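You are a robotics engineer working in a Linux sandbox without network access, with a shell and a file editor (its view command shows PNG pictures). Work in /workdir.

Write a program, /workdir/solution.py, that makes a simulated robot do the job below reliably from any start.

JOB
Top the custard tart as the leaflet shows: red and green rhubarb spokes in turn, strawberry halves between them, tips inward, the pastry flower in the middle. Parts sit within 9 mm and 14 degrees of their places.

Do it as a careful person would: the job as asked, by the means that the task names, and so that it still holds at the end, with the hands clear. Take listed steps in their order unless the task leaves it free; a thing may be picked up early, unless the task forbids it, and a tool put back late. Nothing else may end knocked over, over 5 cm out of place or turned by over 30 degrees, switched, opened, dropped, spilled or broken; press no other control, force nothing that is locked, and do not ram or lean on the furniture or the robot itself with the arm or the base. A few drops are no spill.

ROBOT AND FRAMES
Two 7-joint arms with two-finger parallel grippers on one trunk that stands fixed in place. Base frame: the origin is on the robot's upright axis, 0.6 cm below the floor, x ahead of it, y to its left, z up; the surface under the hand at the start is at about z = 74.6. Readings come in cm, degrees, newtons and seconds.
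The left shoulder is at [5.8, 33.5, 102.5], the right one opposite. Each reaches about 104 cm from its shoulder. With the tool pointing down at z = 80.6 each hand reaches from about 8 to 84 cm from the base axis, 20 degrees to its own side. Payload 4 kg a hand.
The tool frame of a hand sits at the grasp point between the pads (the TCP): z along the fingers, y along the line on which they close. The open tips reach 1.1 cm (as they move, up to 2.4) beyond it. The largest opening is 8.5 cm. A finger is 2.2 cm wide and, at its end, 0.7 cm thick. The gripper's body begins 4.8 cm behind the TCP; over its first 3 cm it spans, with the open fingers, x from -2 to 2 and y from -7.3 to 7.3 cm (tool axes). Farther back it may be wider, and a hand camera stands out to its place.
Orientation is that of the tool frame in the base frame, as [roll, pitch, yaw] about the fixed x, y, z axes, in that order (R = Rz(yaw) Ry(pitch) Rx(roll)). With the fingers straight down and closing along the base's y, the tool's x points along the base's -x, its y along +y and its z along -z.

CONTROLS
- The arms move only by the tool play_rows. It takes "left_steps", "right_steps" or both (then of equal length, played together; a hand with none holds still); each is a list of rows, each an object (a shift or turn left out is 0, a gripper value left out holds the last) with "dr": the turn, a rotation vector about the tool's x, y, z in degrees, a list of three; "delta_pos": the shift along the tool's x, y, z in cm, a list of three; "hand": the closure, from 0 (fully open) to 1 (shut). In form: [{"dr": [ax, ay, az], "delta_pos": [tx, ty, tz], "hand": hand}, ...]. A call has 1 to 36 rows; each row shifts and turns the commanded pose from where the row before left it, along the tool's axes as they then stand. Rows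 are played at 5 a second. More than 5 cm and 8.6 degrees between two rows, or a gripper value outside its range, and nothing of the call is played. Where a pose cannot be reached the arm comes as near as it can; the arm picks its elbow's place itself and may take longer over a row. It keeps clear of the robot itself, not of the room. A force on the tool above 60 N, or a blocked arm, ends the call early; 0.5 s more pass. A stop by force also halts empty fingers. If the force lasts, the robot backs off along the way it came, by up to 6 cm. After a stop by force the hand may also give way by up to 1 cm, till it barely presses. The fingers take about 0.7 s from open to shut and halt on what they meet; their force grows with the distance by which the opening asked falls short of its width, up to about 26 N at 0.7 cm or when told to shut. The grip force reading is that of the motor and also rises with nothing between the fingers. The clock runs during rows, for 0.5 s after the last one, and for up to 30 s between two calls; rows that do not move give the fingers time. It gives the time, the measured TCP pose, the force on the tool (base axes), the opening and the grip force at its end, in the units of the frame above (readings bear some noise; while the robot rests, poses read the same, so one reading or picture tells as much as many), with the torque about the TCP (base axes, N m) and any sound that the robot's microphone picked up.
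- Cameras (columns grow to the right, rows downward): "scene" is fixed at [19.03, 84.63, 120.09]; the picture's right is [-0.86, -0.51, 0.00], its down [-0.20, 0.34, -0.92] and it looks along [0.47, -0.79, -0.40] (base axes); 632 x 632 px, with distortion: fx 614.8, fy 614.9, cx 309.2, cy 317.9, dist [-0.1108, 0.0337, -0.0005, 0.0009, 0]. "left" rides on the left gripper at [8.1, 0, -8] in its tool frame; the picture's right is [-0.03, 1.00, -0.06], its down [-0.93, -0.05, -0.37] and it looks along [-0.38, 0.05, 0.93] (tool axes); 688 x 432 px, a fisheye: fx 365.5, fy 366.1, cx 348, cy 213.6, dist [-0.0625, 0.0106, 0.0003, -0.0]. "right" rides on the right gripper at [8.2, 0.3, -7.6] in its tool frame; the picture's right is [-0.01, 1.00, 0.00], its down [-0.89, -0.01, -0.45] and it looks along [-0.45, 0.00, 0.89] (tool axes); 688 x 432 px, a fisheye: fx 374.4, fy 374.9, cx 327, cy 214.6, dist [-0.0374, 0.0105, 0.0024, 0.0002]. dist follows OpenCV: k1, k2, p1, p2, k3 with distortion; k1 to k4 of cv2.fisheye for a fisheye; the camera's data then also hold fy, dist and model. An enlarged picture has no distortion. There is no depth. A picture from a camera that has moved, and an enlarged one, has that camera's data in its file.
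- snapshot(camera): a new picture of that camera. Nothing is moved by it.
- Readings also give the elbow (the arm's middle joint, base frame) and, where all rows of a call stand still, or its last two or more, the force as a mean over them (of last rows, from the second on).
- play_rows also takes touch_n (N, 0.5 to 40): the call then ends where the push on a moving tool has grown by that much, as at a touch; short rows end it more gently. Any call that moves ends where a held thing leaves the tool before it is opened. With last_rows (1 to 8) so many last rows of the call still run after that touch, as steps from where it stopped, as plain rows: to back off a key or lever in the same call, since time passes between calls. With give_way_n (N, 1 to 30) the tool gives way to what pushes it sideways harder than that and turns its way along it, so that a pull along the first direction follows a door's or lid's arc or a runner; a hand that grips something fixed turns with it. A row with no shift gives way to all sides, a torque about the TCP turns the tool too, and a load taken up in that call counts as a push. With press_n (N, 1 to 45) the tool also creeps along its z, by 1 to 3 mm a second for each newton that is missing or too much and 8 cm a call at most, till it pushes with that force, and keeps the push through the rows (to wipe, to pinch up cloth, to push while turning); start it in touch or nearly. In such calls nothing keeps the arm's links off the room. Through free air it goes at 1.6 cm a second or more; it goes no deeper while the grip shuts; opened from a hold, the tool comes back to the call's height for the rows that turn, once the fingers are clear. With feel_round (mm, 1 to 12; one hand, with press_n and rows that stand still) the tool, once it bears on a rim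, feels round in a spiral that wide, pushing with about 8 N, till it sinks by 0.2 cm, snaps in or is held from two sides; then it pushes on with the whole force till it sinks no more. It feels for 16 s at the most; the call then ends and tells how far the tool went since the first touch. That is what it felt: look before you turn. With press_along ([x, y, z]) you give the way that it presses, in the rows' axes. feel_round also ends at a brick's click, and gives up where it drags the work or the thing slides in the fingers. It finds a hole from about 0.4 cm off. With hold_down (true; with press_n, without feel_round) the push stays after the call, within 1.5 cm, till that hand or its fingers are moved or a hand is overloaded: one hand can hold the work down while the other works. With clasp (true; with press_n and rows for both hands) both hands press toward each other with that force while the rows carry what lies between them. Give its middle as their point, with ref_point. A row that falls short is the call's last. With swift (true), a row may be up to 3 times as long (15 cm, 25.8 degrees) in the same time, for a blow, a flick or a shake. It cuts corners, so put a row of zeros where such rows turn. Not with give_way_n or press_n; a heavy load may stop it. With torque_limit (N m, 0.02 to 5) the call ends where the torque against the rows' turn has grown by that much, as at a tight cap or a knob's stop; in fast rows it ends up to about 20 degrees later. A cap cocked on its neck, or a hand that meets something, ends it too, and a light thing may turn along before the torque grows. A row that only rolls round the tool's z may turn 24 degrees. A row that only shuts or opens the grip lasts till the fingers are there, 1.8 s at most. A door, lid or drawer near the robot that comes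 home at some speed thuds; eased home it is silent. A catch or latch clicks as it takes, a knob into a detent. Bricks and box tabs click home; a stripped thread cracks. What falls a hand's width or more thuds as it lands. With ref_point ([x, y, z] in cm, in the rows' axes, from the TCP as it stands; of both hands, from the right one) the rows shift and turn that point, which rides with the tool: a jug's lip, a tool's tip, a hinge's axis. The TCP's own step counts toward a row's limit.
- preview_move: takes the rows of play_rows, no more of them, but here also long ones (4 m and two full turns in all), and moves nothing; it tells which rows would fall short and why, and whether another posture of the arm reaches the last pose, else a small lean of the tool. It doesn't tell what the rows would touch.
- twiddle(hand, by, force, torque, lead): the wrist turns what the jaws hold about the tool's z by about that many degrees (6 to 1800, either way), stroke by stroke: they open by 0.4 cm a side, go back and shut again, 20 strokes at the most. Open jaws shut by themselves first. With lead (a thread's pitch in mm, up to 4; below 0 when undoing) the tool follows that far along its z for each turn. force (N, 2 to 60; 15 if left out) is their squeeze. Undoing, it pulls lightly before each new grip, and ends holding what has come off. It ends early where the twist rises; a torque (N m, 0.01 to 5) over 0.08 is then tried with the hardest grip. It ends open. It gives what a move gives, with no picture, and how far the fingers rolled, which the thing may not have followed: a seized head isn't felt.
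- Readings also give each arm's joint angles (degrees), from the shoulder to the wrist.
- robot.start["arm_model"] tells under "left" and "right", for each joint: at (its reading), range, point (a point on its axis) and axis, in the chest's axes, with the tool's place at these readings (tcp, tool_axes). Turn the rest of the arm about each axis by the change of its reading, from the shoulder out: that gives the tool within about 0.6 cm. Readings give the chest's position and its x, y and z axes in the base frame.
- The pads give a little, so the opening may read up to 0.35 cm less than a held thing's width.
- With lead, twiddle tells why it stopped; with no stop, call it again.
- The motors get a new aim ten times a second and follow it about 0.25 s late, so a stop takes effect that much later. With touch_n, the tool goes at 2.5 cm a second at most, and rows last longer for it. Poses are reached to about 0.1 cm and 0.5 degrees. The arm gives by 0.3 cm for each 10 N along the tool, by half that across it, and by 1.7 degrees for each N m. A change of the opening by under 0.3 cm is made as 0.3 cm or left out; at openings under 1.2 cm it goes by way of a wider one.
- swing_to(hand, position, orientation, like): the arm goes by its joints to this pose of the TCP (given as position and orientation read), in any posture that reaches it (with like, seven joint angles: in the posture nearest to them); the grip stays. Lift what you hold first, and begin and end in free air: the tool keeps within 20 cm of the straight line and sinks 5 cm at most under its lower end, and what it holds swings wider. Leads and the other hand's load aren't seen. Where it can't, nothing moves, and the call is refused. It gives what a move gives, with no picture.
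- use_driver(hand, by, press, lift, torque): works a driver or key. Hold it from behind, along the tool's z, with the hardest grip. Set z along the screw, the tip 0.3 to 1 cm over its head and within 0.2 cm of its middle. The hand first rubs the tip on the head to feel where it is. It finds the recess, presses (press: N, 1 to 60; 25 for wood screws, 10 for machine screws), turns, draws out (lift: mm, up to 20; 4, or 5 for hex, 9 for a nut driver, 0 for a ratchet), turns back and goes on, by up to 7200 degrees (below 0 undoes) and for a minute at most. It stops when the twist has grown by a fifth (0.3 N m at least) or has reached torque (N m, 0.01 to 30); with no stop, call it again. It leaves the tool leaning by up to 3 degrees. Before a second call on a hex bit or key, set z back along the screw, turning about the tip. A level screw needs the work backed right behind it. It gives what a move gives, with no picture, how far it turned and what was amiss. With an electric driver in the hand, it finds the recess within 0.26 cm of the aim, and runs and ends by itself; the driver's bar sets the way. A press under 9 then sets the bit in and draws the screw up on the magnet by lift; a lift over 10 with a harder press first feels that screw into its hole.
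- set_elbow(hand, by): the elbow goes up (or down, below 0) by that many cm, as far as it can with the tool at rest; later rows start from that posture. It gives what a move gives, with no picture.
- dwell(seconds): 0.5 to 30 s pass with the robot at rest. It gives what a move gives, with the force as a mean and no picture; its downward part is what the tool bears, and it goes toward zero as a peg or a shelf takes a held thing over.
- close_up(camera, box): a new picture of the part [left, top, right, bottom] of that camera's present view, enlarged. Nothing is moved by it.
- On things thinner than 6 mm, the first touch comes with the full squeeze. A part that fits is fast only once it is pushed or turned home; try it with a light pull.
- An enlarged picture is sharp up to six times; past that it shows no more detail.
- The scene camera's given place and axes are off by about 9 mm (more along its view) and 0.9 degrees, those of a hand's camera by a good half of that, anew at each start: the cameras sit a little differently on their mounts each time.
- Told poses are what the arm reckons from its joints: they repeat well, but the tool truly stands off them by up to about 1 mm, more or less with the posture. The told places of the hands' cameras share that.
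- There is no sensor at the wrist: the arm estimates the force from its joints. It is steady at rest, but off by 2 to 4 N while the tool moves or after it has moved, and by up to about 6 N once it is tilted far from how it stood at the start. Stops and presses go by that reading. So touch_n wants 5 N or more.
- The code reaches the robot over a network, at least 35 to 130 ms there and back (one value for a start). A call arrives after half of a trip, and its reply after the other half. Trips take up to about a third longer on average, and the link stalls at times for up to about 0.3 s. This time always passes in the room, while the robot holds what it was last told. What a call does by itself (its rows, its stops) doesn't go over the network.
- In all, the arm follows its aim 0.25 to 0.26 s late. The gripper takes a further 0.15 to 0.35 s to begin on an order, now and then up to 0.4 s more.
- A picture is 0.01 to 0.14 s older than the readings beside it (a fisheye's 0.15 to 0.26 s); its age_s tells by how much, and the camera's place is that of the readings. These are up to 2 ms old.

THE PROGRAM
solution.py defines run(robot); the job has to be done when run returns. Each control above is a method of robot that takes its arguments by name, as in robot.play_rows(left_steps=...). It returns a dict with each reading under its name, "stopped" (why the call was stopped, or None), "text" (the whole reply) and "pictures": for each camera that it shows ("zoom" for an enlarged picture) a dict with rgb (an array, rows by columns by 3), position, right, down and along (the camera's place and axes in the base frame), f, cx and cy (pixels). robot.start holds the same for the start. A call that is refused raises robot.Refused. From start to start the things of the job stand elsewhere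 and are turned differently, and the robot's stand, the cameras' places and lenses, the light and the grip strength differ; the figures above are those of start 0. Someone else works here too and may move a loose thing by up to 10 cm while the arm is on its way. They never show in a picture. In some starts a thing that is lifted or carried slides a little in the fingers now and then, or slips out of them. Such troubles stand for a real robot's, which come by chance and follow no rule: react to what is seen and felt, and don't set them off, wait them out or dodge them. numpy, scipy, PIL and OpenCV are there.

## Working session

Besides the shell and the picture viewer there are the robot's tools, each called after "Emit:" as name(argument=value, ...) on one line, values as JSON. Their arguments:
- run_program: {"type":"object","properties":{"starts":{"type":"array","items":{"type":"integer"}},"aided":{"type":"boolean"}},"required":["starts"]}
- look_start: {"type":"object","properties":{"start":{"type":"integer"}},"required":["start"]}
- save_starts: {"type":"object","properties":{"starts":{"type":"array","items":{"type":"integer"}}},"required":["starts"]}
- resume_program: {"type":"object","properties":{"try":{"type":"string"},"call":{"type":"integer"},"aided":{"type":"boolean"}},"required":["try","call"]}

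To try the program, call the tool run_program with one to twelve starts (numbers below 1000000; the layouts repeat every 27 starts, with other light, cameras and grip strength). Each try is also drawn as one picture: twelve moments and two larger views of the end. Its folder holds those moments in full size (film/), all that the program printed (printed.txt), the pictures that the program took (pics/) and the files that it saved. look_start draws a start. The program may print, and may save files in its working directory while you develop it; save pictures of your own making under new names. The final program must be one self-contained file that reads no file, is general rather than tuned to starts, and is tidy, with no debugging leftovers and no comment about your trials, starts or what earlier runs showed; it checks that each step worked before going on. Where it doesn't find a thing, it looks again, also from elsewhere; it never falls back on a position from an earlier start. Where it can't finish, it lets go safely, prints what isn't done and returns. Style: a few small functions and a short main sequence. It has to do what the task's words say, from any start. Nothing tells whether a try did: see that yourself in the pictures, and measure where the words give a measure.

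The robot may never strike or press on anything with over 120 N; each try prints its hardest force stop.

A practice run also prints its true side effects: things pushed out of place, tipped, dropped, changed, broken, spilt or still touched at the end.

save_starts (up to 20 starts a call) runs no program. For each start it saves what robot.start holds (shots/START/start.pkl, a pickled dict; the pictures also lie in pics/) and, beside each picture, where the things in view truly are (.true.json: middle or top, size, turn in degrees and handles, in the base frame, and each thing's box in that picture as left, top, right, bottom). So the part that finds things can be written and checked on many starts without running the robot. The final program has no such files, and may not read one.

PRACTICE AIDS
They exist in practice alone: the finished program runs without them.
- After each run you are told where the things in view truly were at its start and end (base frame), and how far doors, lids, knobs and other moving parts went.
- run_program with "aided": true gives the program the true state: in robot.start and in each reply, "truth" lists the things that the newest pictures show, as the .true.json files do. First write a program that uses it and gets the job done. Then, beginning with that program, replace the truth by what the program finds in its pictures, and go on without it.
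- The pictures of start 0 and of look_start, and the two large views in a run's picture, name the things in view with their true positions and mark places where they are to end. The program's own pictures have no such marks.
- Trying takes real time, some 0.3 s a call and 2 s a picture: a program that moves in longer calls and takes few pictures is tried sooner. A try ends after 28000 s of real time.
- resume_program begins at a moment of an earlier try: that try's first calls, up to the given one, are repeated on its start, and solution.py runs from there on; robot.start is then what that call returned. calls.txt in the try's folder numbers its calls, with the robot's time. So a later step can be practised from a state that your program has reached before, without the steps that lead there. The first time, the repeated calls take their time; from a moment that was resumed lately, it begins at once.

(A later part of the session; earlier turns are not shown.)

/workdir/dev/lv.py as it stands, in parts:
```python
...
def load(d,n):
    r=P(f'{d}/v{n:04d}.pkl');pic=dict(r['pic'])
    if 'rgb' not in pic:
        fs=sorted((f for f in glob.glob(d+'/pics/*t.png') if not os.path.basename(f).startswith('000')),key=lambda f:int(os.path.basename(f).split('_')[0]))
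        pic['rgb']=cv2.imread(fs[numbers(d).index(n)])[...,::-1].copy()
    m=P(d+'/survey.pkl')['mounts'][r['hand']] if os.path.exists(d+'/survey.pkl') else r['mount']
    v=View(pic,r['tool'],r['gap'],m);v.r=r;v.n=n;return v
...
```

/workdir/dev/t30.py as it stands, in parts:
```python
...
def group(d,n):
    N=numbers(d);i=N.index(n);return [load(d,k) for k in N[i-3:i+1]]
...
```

View /workdir/dev/fin050.png

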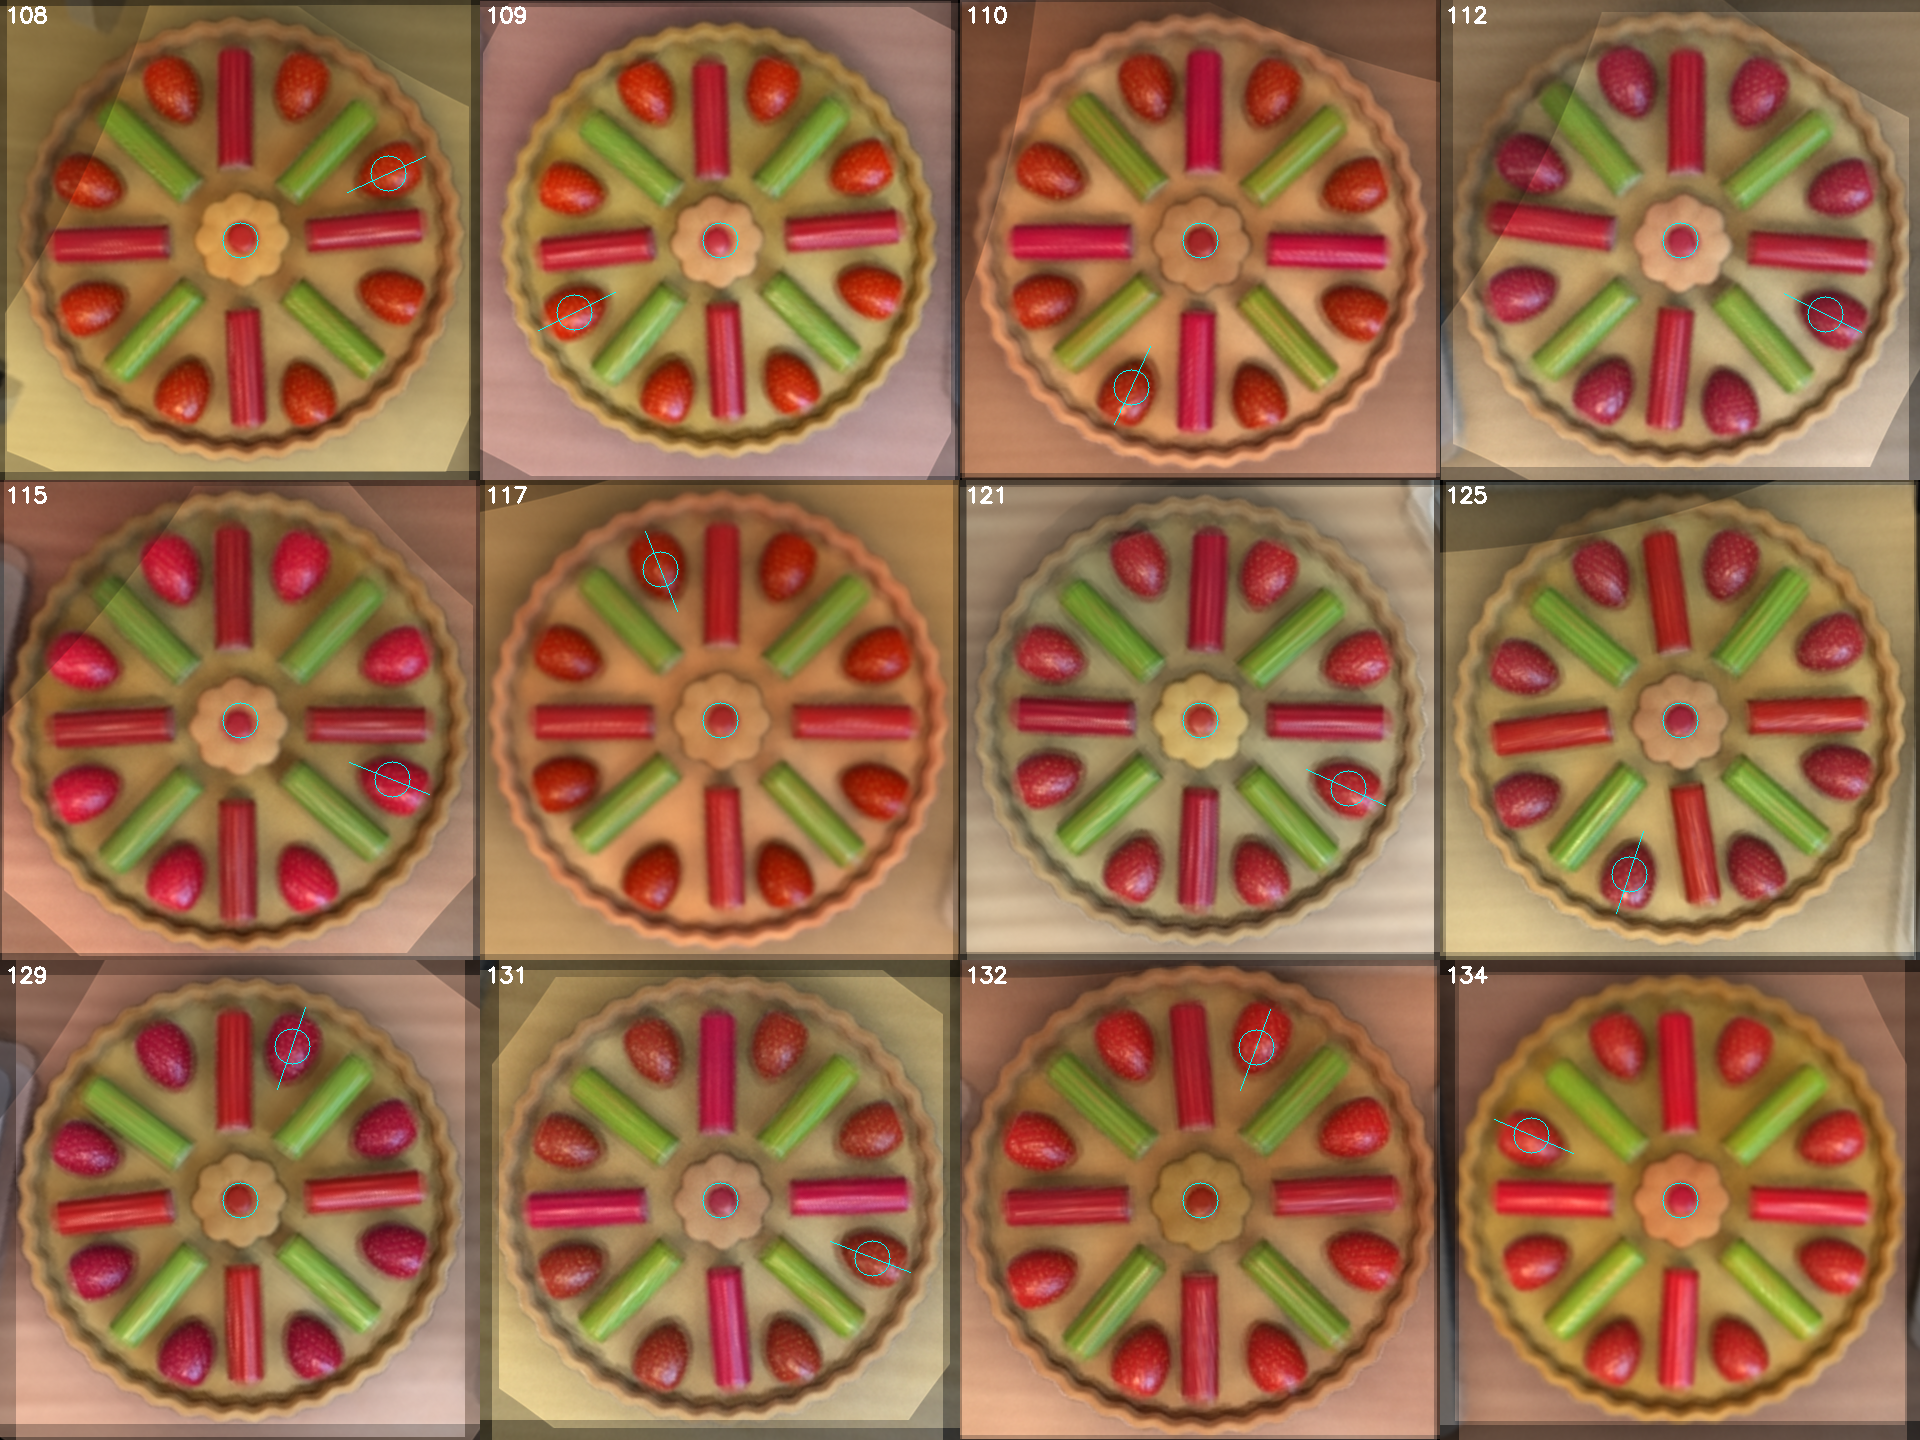

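```bash
cd /workdir && cat > dev/seq50.py <<'E'
import sys,glob,json,re,numpy as np,importlib
sys.path.insert(0,'dev')
RUN=sys.argv[1]; D=importlib.import_module('ev'+RUN[1:]).D
Z=dict(zip(D,map(float,sys.argv[2].split(','))))
for s,t in D.items():
    c=np.array(list(map(float,t.split('|')[0].split())))[:2];table=Z[s]-2.7
    fs=sorted(glob.glob(f'runs/{RUN}_start{s}/pics/*.json'),key=lambda f:int(re.findall(r'(\d+)_[a-z]+\.json',f)[0]))
    out=[]
    for f in fs:
        k,cam=re.findall(r'(\d+)_([a-z]+)\.json',f)[0]
        if int(k)==0: continue
        j=json.load(open(f));p=np.array(j['position']);tcp=p+10.3*np.array(j['along'])+4.2*np.array(j['down'])
        out.append((int(k),'R' if tcp[2]-table>15 else 't' if np.linalg.norm(tcp[:2]-c)<11.5 else 'p'))
    txt=''.join(o[1] for o in out);res=[]
    for m in re.finditer('RRRR|ptt|.',txt):
        res.append('.' if m.group()=='ptt' else f" {m.group()[0]}{out[m.start()][0]} ")
    print(s,re.sub(' +',' ',''.join(res[4:])))
E
python dev/seq50.py 050 77.3,76.8,76.1,76.2,77.3,76.5,75.8,77.0,77.1,76.2,77.6,76.3; cat runs/050*/calls.txt | cut -d' ' -f4- | sort | uniq -c | sort -rn | head; ls start0/pics
```

```text
108 ...... p474 R525 ........... R1182 
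109 ................ p1033 R1089 . R1178 
110 ... p314 R354 .... p578 R583 . p643 R719 .... p955 t1006 R1010 t1030 p1036 t1086 R1090 t1111 .. p1230 R1288 . R1360 
112 .... p331 R379 .... p591 R662 . p740 R806 p820 t865 R869 t886 ....... R1337 
115 .......... R700 ... p885 R890 ... p1095 R1145 . R1224 
117 ................. R1056 t1071 t1122 t1129 R1134 t1147 t1185 t1192 R1197 
121  p88 R233 ................. R1295 
125 .... p348 t386 R401 R414 p429 R477 p491 R552 .......... p1137 t1193 R1197 t1216 . p1282 R1331 . R1406 
129 .... p344 R397 ... p576 R581 ......... p1120 R1169 . R1241 
131  p86 R91 ........ p581 R640 ........ p1171 R1229 . R1313 
132 ............ p753 R818 ... p997 R1053 . p1128 R1212 p1226 R1282 p1296 R1355 . R1428 
134 .... p379 R442 ...... p772 t812 R816 t834 ..... p1162 R1223 p1238 R1306 . R1377 
   9683 play_rows
   2978 dwell
   1191 swing_to
   1045 snapshot
000_left.json
000_left.png
000_right.json
000_right.png
000_scene.json
000_scene.png
```

View /workdir/start0/pics/000_scene.png

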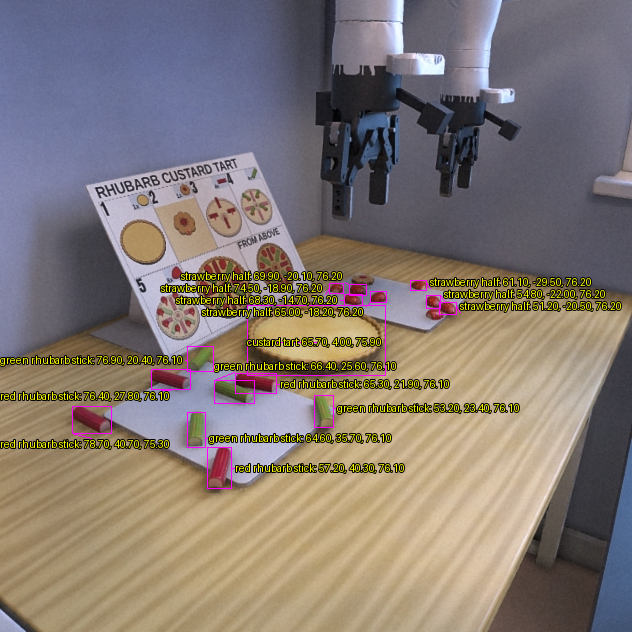

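```bash
cd /workdir && cat > dev/evt50.py <<'E'
import sys,glob,json,re,numpy as np,importlib,cv2
sys.path.insert(0,'dev')
RUN=sys.argv[1]; D=importlib.import_module('ev'+RUN[1:]).D
Z=dict(zip(D,map(float,sys.argv[2].split(','))))
S=11;H=10;n=2*H*S
def rect(f,c,z):
    j=json.load(open(f));im=cv2.imread(f[:-5]+'.png')
    v,u=np.mgrid[0:n,0:n];P=np.stack([c[0]+H-v/S,c[1]+H-u/S,np.full(u.shape,z)],-1)
    L=(P-j['position'])@np.array([j['right'],j['down'],j['along']]).T
    r=np.hypot(L[...,0],L[...,1])+1e-9;t=np.arctan2(r,L[...,2]);s=t*np.polyval([*j['dist'][::-1],1],t*t)/r
    return cv2.remap(im,(L[...,0]*s*j['f']+j['cx']).astype('f4'),(L[...,1]*s*j['fy']+j['cy']).astype('f4'),cv2.INTER_AREA)
T=[]
for s,t in D.items():
    c=np.array(list(map(float,t.split('|')[0].split())))[:2];table=Z[s]-2.7
    fs=sorted(glob.glob(f'runs/{RUN}_start{s}/pics/*.json'),key=lambda f:int(re.findall(r'(\d+)_[a-z]+\.json',f)[0]))
    out=[]
    for f in fs:
        k,cam=re.findall(r'(\d+)_([a-z]+)\.json',f)[0]
        if int(k)==0: continue
        j=json.load(open(f));p=np.array(j['position']);tcp=p+10.3*np.array(j['along'])+4.2*np.array(j['down'])
        out.append((int(k),'R' if tcp[2]-table>15 else 't' if np.linalg.norm(tcp[:2]-c)<11.5 else 'p',f,tcp))
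    txt=''.join(o[1] for o in out)
    for m in list(re.finditer('RRRR',txt))[4:-1]:
        i=m.start();mid=np.mean([o[3] for o in out[i:i+4]],0)[:2];b=out[i-1]
        relay=mid[0]-c[0]<-18 and abs(mid[1]-c[1])<10
        print(s,b[1],b[0],'R',out[i][0],'at',np.round(mid-c),'from',np.round(b[3][:2]-c),'RELAY' if relay else '')
        if relay or b[1]=='R': continue
        z=table+(2.7 if b[1]=='t' else 1.3)
        if s==125 and b[0]==386:i+=4
        im=np.hstack([rect(b[2],b[3],z),np.median([rect(o[2],b[3],z) for o in out[i:i+4]],0).astype('u1'),np.zeros((n,12,3),'u1')])
        cv2.putText(im,f'{s} {b[1]}{b[0]} +{out[i][0]-b[0]}',(3,16),0,.55,(0,255,255),2);T.append(im)
while len(T)%4:T.append(0*T[0])
cv2.imwrite(f'dev/evt{RUN}.png',np.vstack([np.hstack(T[i:i+4]) for i in range(0,len(T),4)]))
E
python dev/evt50.py 050 77.3,76.8,76.1,76.2,77.3,76.5,75.8,77.0,77.1,76.2,77.6,76.3
```

```text
108 p 474 R 525 at [-1. 32.] from [-2. 31.] 
109 p 1033 R 1089 at [-20.  -0.] from [-13. -30.] RELAY
110 p 314 R 354 at [-20.   0.] from [ 8. 37.] RELAY
110 p 578 R 583 at [-2. 30.] from [-3. 30.] 
110 p 643 R 719 at [-20.  -0.] from [-7. 36.] RELAY
110 t 1006 R 1010 at [-3. -2.] from [4. 8.] 
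110 t 1086 R 1090 at [-3. -2.] from [8. 2.] 
110 p 1230 R 1288 at [-12. -32.] from [-11. -33.] 
112 p 331 R 379 at [-20.  -0.] from [ 8. 37.] RELAY
112 p 591 R 662 at [-20.  -0.] from [-18.  21.] RELAY
112 p 740 R 806 at [  5. -24.] from [ 14. -22.] 
112 t 865 R 869 at [-3. -1.] from [-9.  4.] 
115 t 695 R 700 at [-6.  7.] from [-4.  8.] 
115 p 885 R 890 at [-11. -34.] from [-12. -36.] 
115 p 1095 R 1145 at [-20.  -0.] from [-11. -16.] RELAY
117 t 1051 R 1056 at [-4. -9.] from [ 8. -3.] 
117 t 1129 R 1134 at [-2.  1.] from [ 8. -3.] 
121 p 88 R 233 at [  6. -30.] from [ 18. -28.] 
125 t 386 R 401 at [-2.  3.] from [5. 0.] 
125 R 410 R 414 at [-3.  1.] from [-2.  2.] 
125 p 429 R 477 at [-20.  -0.] from [11. 20.] RELAY
125 p 491 R 552 at [-22.   8.] from [-20.   0.] RELAY
125 t 1193 R 1197 at [-5. -3.] from [ 8. -3.] 
125 p 1282 R 1331 at [-20.  -0.] from [  6. -16.] RELAY
129 p 344 R 397 at [-20.   0.] from [ 7. 36.] RELAY
129 p 576 R 581 at [-2. 27.] from [-2. 28.] 
129 p 1120 R 1169 at [-20.   0.] from [ 13. -32.] RELAY
131 p 86 R 91 at [ 11. -33.] from [ 12. -33.] 
131 p 581 R 640 at [-20.   0.] from [20. 35.] RELAY
131 p 1171 R 1229 at [-20.   0.] from [ -9. -17.] RELAY
132 p 753 R 818 at [  2. -19.] from [  4. -18.] 
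132 p 997 R 1053 at [-20.  -0.] from [  9. -31.] RELAY
132 p 1128 R 1212 at [  4. -23.] from [  8. -22.] 
132 p 1226 R 1282 at [  4. -23.] from [  9. -22.] 
132 p 1296 R 1355 at [-20.  -0.] from [  8. -22.] RELAY
134 p 379 R 442 at [-20.  -0.] from [ 4. 36.] RELAY
134 t 812 R 816 at [-2. -1.] from [4. 7.] 
134 p 1162 R 1223 at [-20.  -0.] from [ 16. -24.] RELAY
134 p 1238 R 1306 at [-20.  -0.] from [-20.  -0.] RELAY
```

View /workdir/dev/evt050.png

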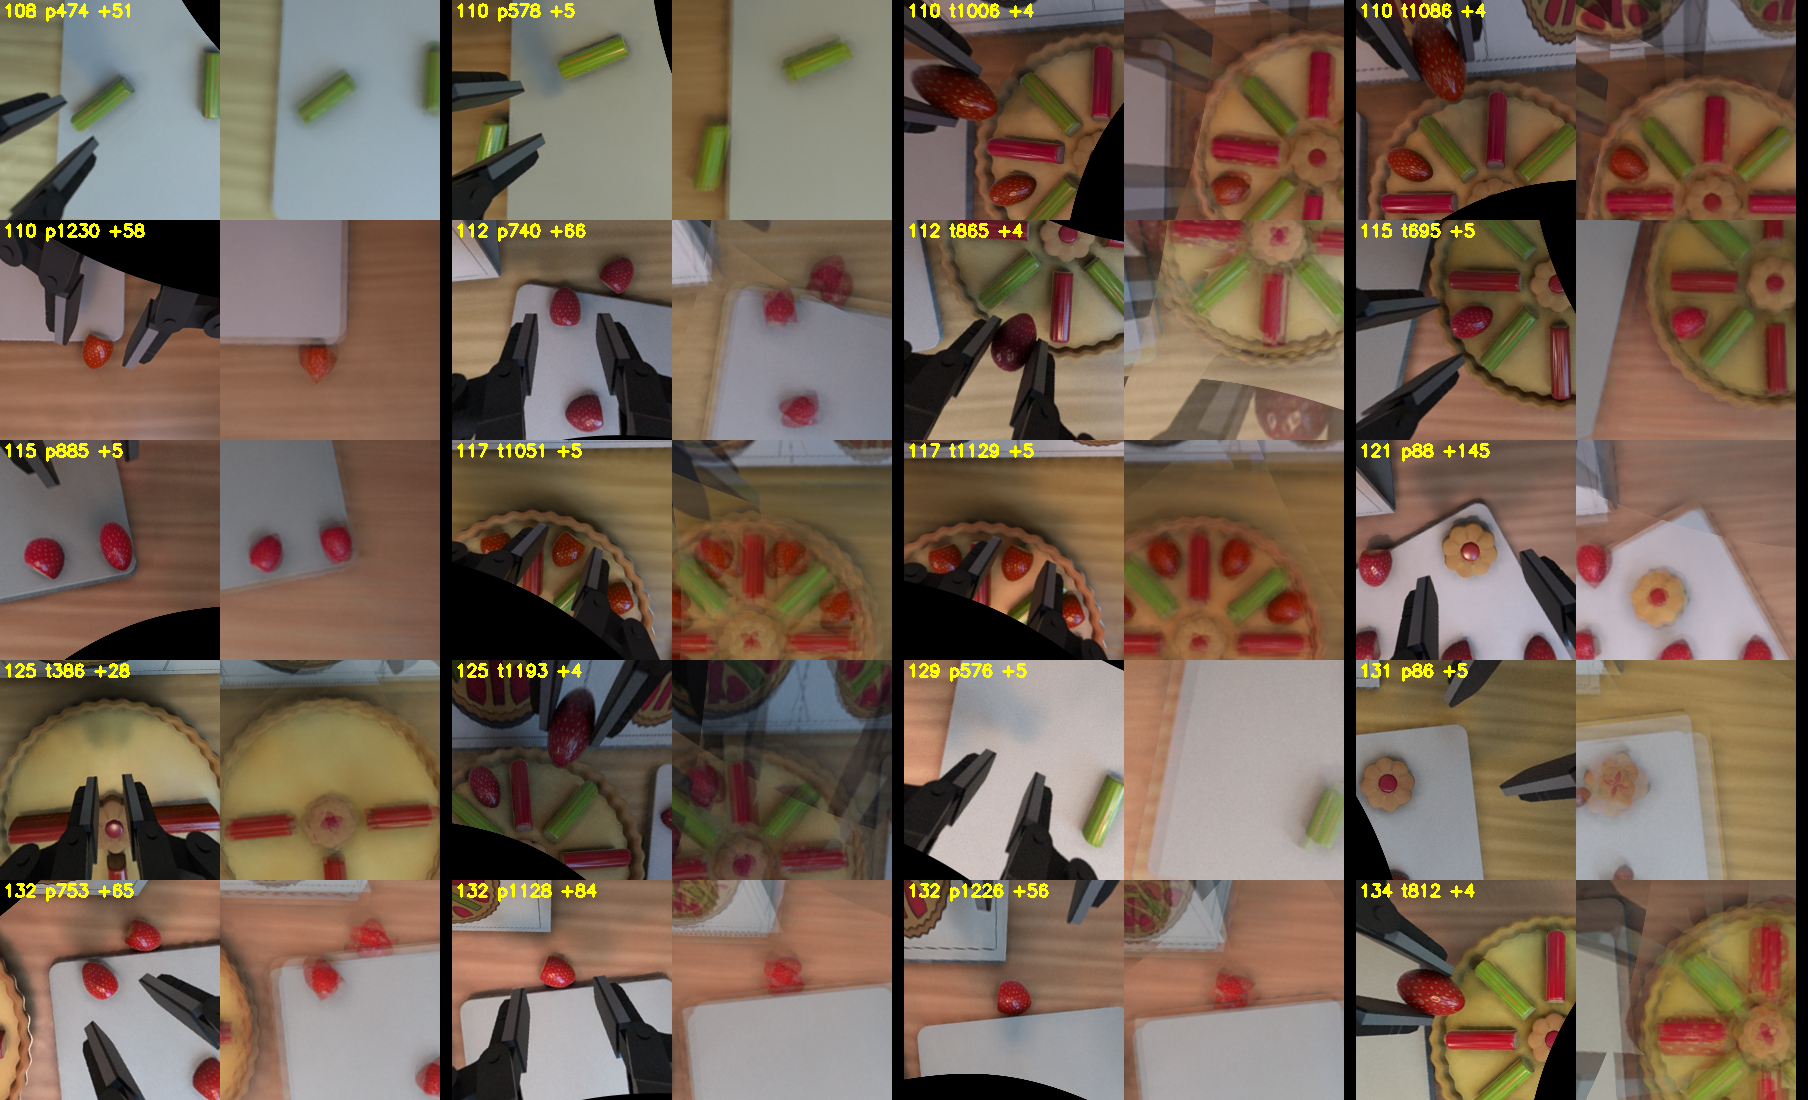

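```bash
cd /workdir && python - <<'E'
import cv2,glob,numpy as np
L=[(125,348),(125,386),(125,429),(125,477),(125,491),(125,552),(117,1044),(117,1051),(117,1071),(117,1129),(117,1147),(117,1192),(134,1162),(134,1238),(134,1306)]
T=[]
import re
for s,k in L:
    fs={int(re.findall(r'(\d+)_[a-z]+\.png',f)[0]):f for f in glob.glob(f'runs/050_start{s}/pics/*.png')}
    k=min(fs,key=lambda q:abs(q-k));im=cv2.resize(cv2.imread(fs[k]),None,fx=.85,fy=.85);cv2.putText(im,f'{s} {k}',(4,20),0,.7,(0,255,255),2);T.append(im)
cv2.imwrite('dev/evt050b.png',np.vstack([np.hstack(T[i:i+3]) for i in range(0,len(T),3)]))
E
sed -n 378,402p runs/050_start125/calls.txt | tr '\n' ';'; echo; sed -n 86,234p runs/050_start121/calls.txt | awk '{printf "%s:%s ",$2,substr($4,1,2)}'
```

```text
378 622.1 s snapshot;379 627.6 s swing_to;380 628.7 s dwell;381 628.8 s snapshot;382 647.4 s swing_to;383 648.5 s play_rows;384 649.6 s dwell;385 649.6 s snapshot;386 651.4 s play_rows;387 654.8 s play_rows;388 656.0 s play_rows;389 657.3 s play_rows;390 658.5 s play_rows;391 659.8 s play_rows;392 661.0 s play_rows;393 662.3 s play_rows;394 663.6 s play_rows;395 664.8 s play_rows;396 666.1 s play_rows;397 667.3 s play_rows;398 668.6 s play_rows;399 669.8 s play_rows;400 671.1 s play_rows;401 672.3 s play_rows;402 673.6 s play_rows;
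209.7:pl 210.9:pl 212.0:dw 213.0:dw 214.1:dw 215.1:dw 216.1:dw 217.2:dw 218.4:pl 219.7:pl 220.7:dw 222.0:pl 222.9:pl 223.9:dw 225.2:pl 226.5:pl 227.6:dw 228.6:dw 229.7:dw 231.0:pl 232.1:pl 233.2:dw 234.2:dw 235.2:dw 236.5:pl 237.7:pl 238.8:dw 239.8:dw 241.1:pl 242.3:pl 243.4:dw 244.4:dw 245.4:dw 246.7:pl 247.9:pl 249.0:dw 250.0:dw 251.3:pl 252.5:pl 253.6:dw 254.6:dw 255.6:dw 256.7:dw 257.9:pl 259.2:pl 260.2:dw 261.3:dw 262.3:dw 263.6:pl 264.8:pl 265.8:dw 266.9:dw 267.9:dw 269.2:pl 270.4:pl 271.5:dw 272.7:pl 274.0:pl 275.0:dw 276.1:dw 277.1:dw 278.6:pl 279.8:pl 280.8:dw 281.9:dw 283.1:pl 284.4:pl 285.4:dw 286.5:dw 287.5:dw 288.8:pl 290.0:pl 291.0:dw 292.1:dw 293.1:dw 294.2:dw 295.4:pl 296.7:pl 297.7:dw 298.8:dw 300.0:pl 301.2:pl 302.3:dw 303.5:pl 304.8:pl 305.8:dw 306.9:dw 307.9:dw 309.1:pl 310.4:pl 311.4:dw 312.5:dw 313.5:dw 314.6:dw 315.6:dw 316.7:dw 317.7:dw 318.8:dw 320.1:pl 321.1:dw 322.2:dw 323.2:dw 324.3:dw 325.3:dw 326.4:dw 327.4:dw 328.4:dw 329.5:dw 330.6:pl 332.2:pl 333.5:pl 334.9:pl 336.4:sw 342.6:sw 343.7:dw 343.7:sn 349.1:sw 350.1:dw 350.2:sn 355.4:sw 356.5:dw 356.5:sn 362.0:sw 363.0:dw 363.1:sn 373.9:sw 375.2:pl 376.2:dw 376.3:sn 378.0:pl 381.6:pl 382.6:dw 383.6:dw 384.7:dw 385.9:pl 387.2:pl 388.2:dw 389.3:dw 390.3:dw 391.4:dw 392.4:dw 393.4:dw 394.5:dw 395.5:dw 396.8:pl 398.0:pl 399.1:dw 400.1:dw 401.4:pl 
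```

View /workdir/dev/evt050b.png

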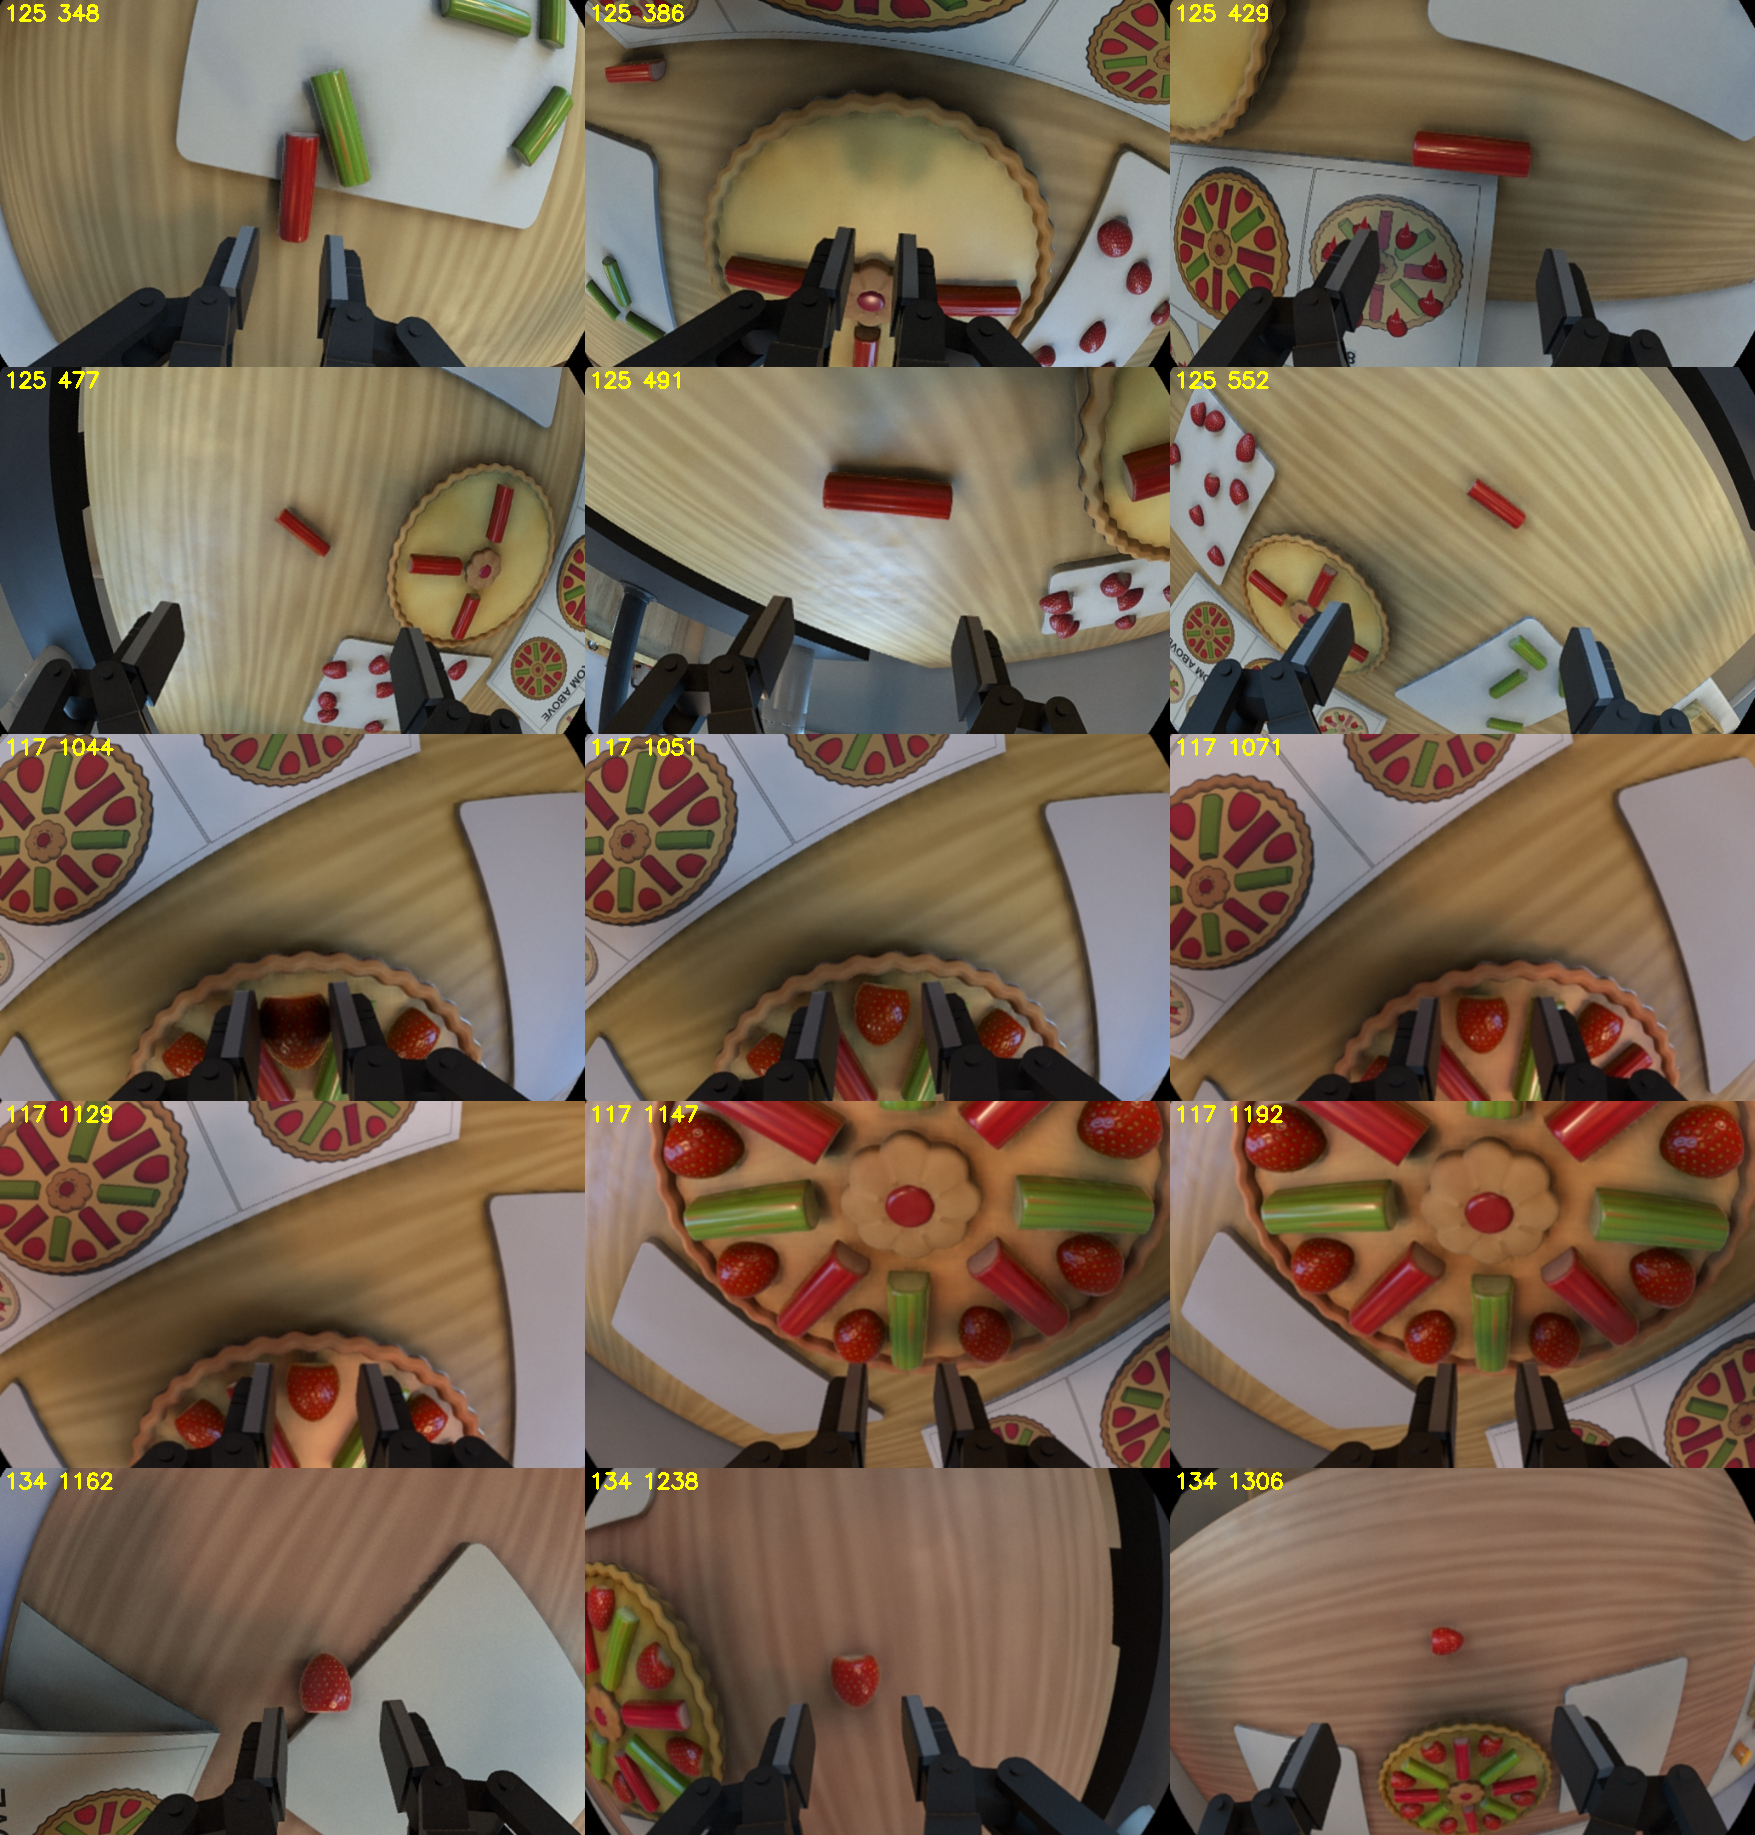

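```bash
cd /workdir && cmp solution.py dev/sol_050.py
```

```text
(no output)
```

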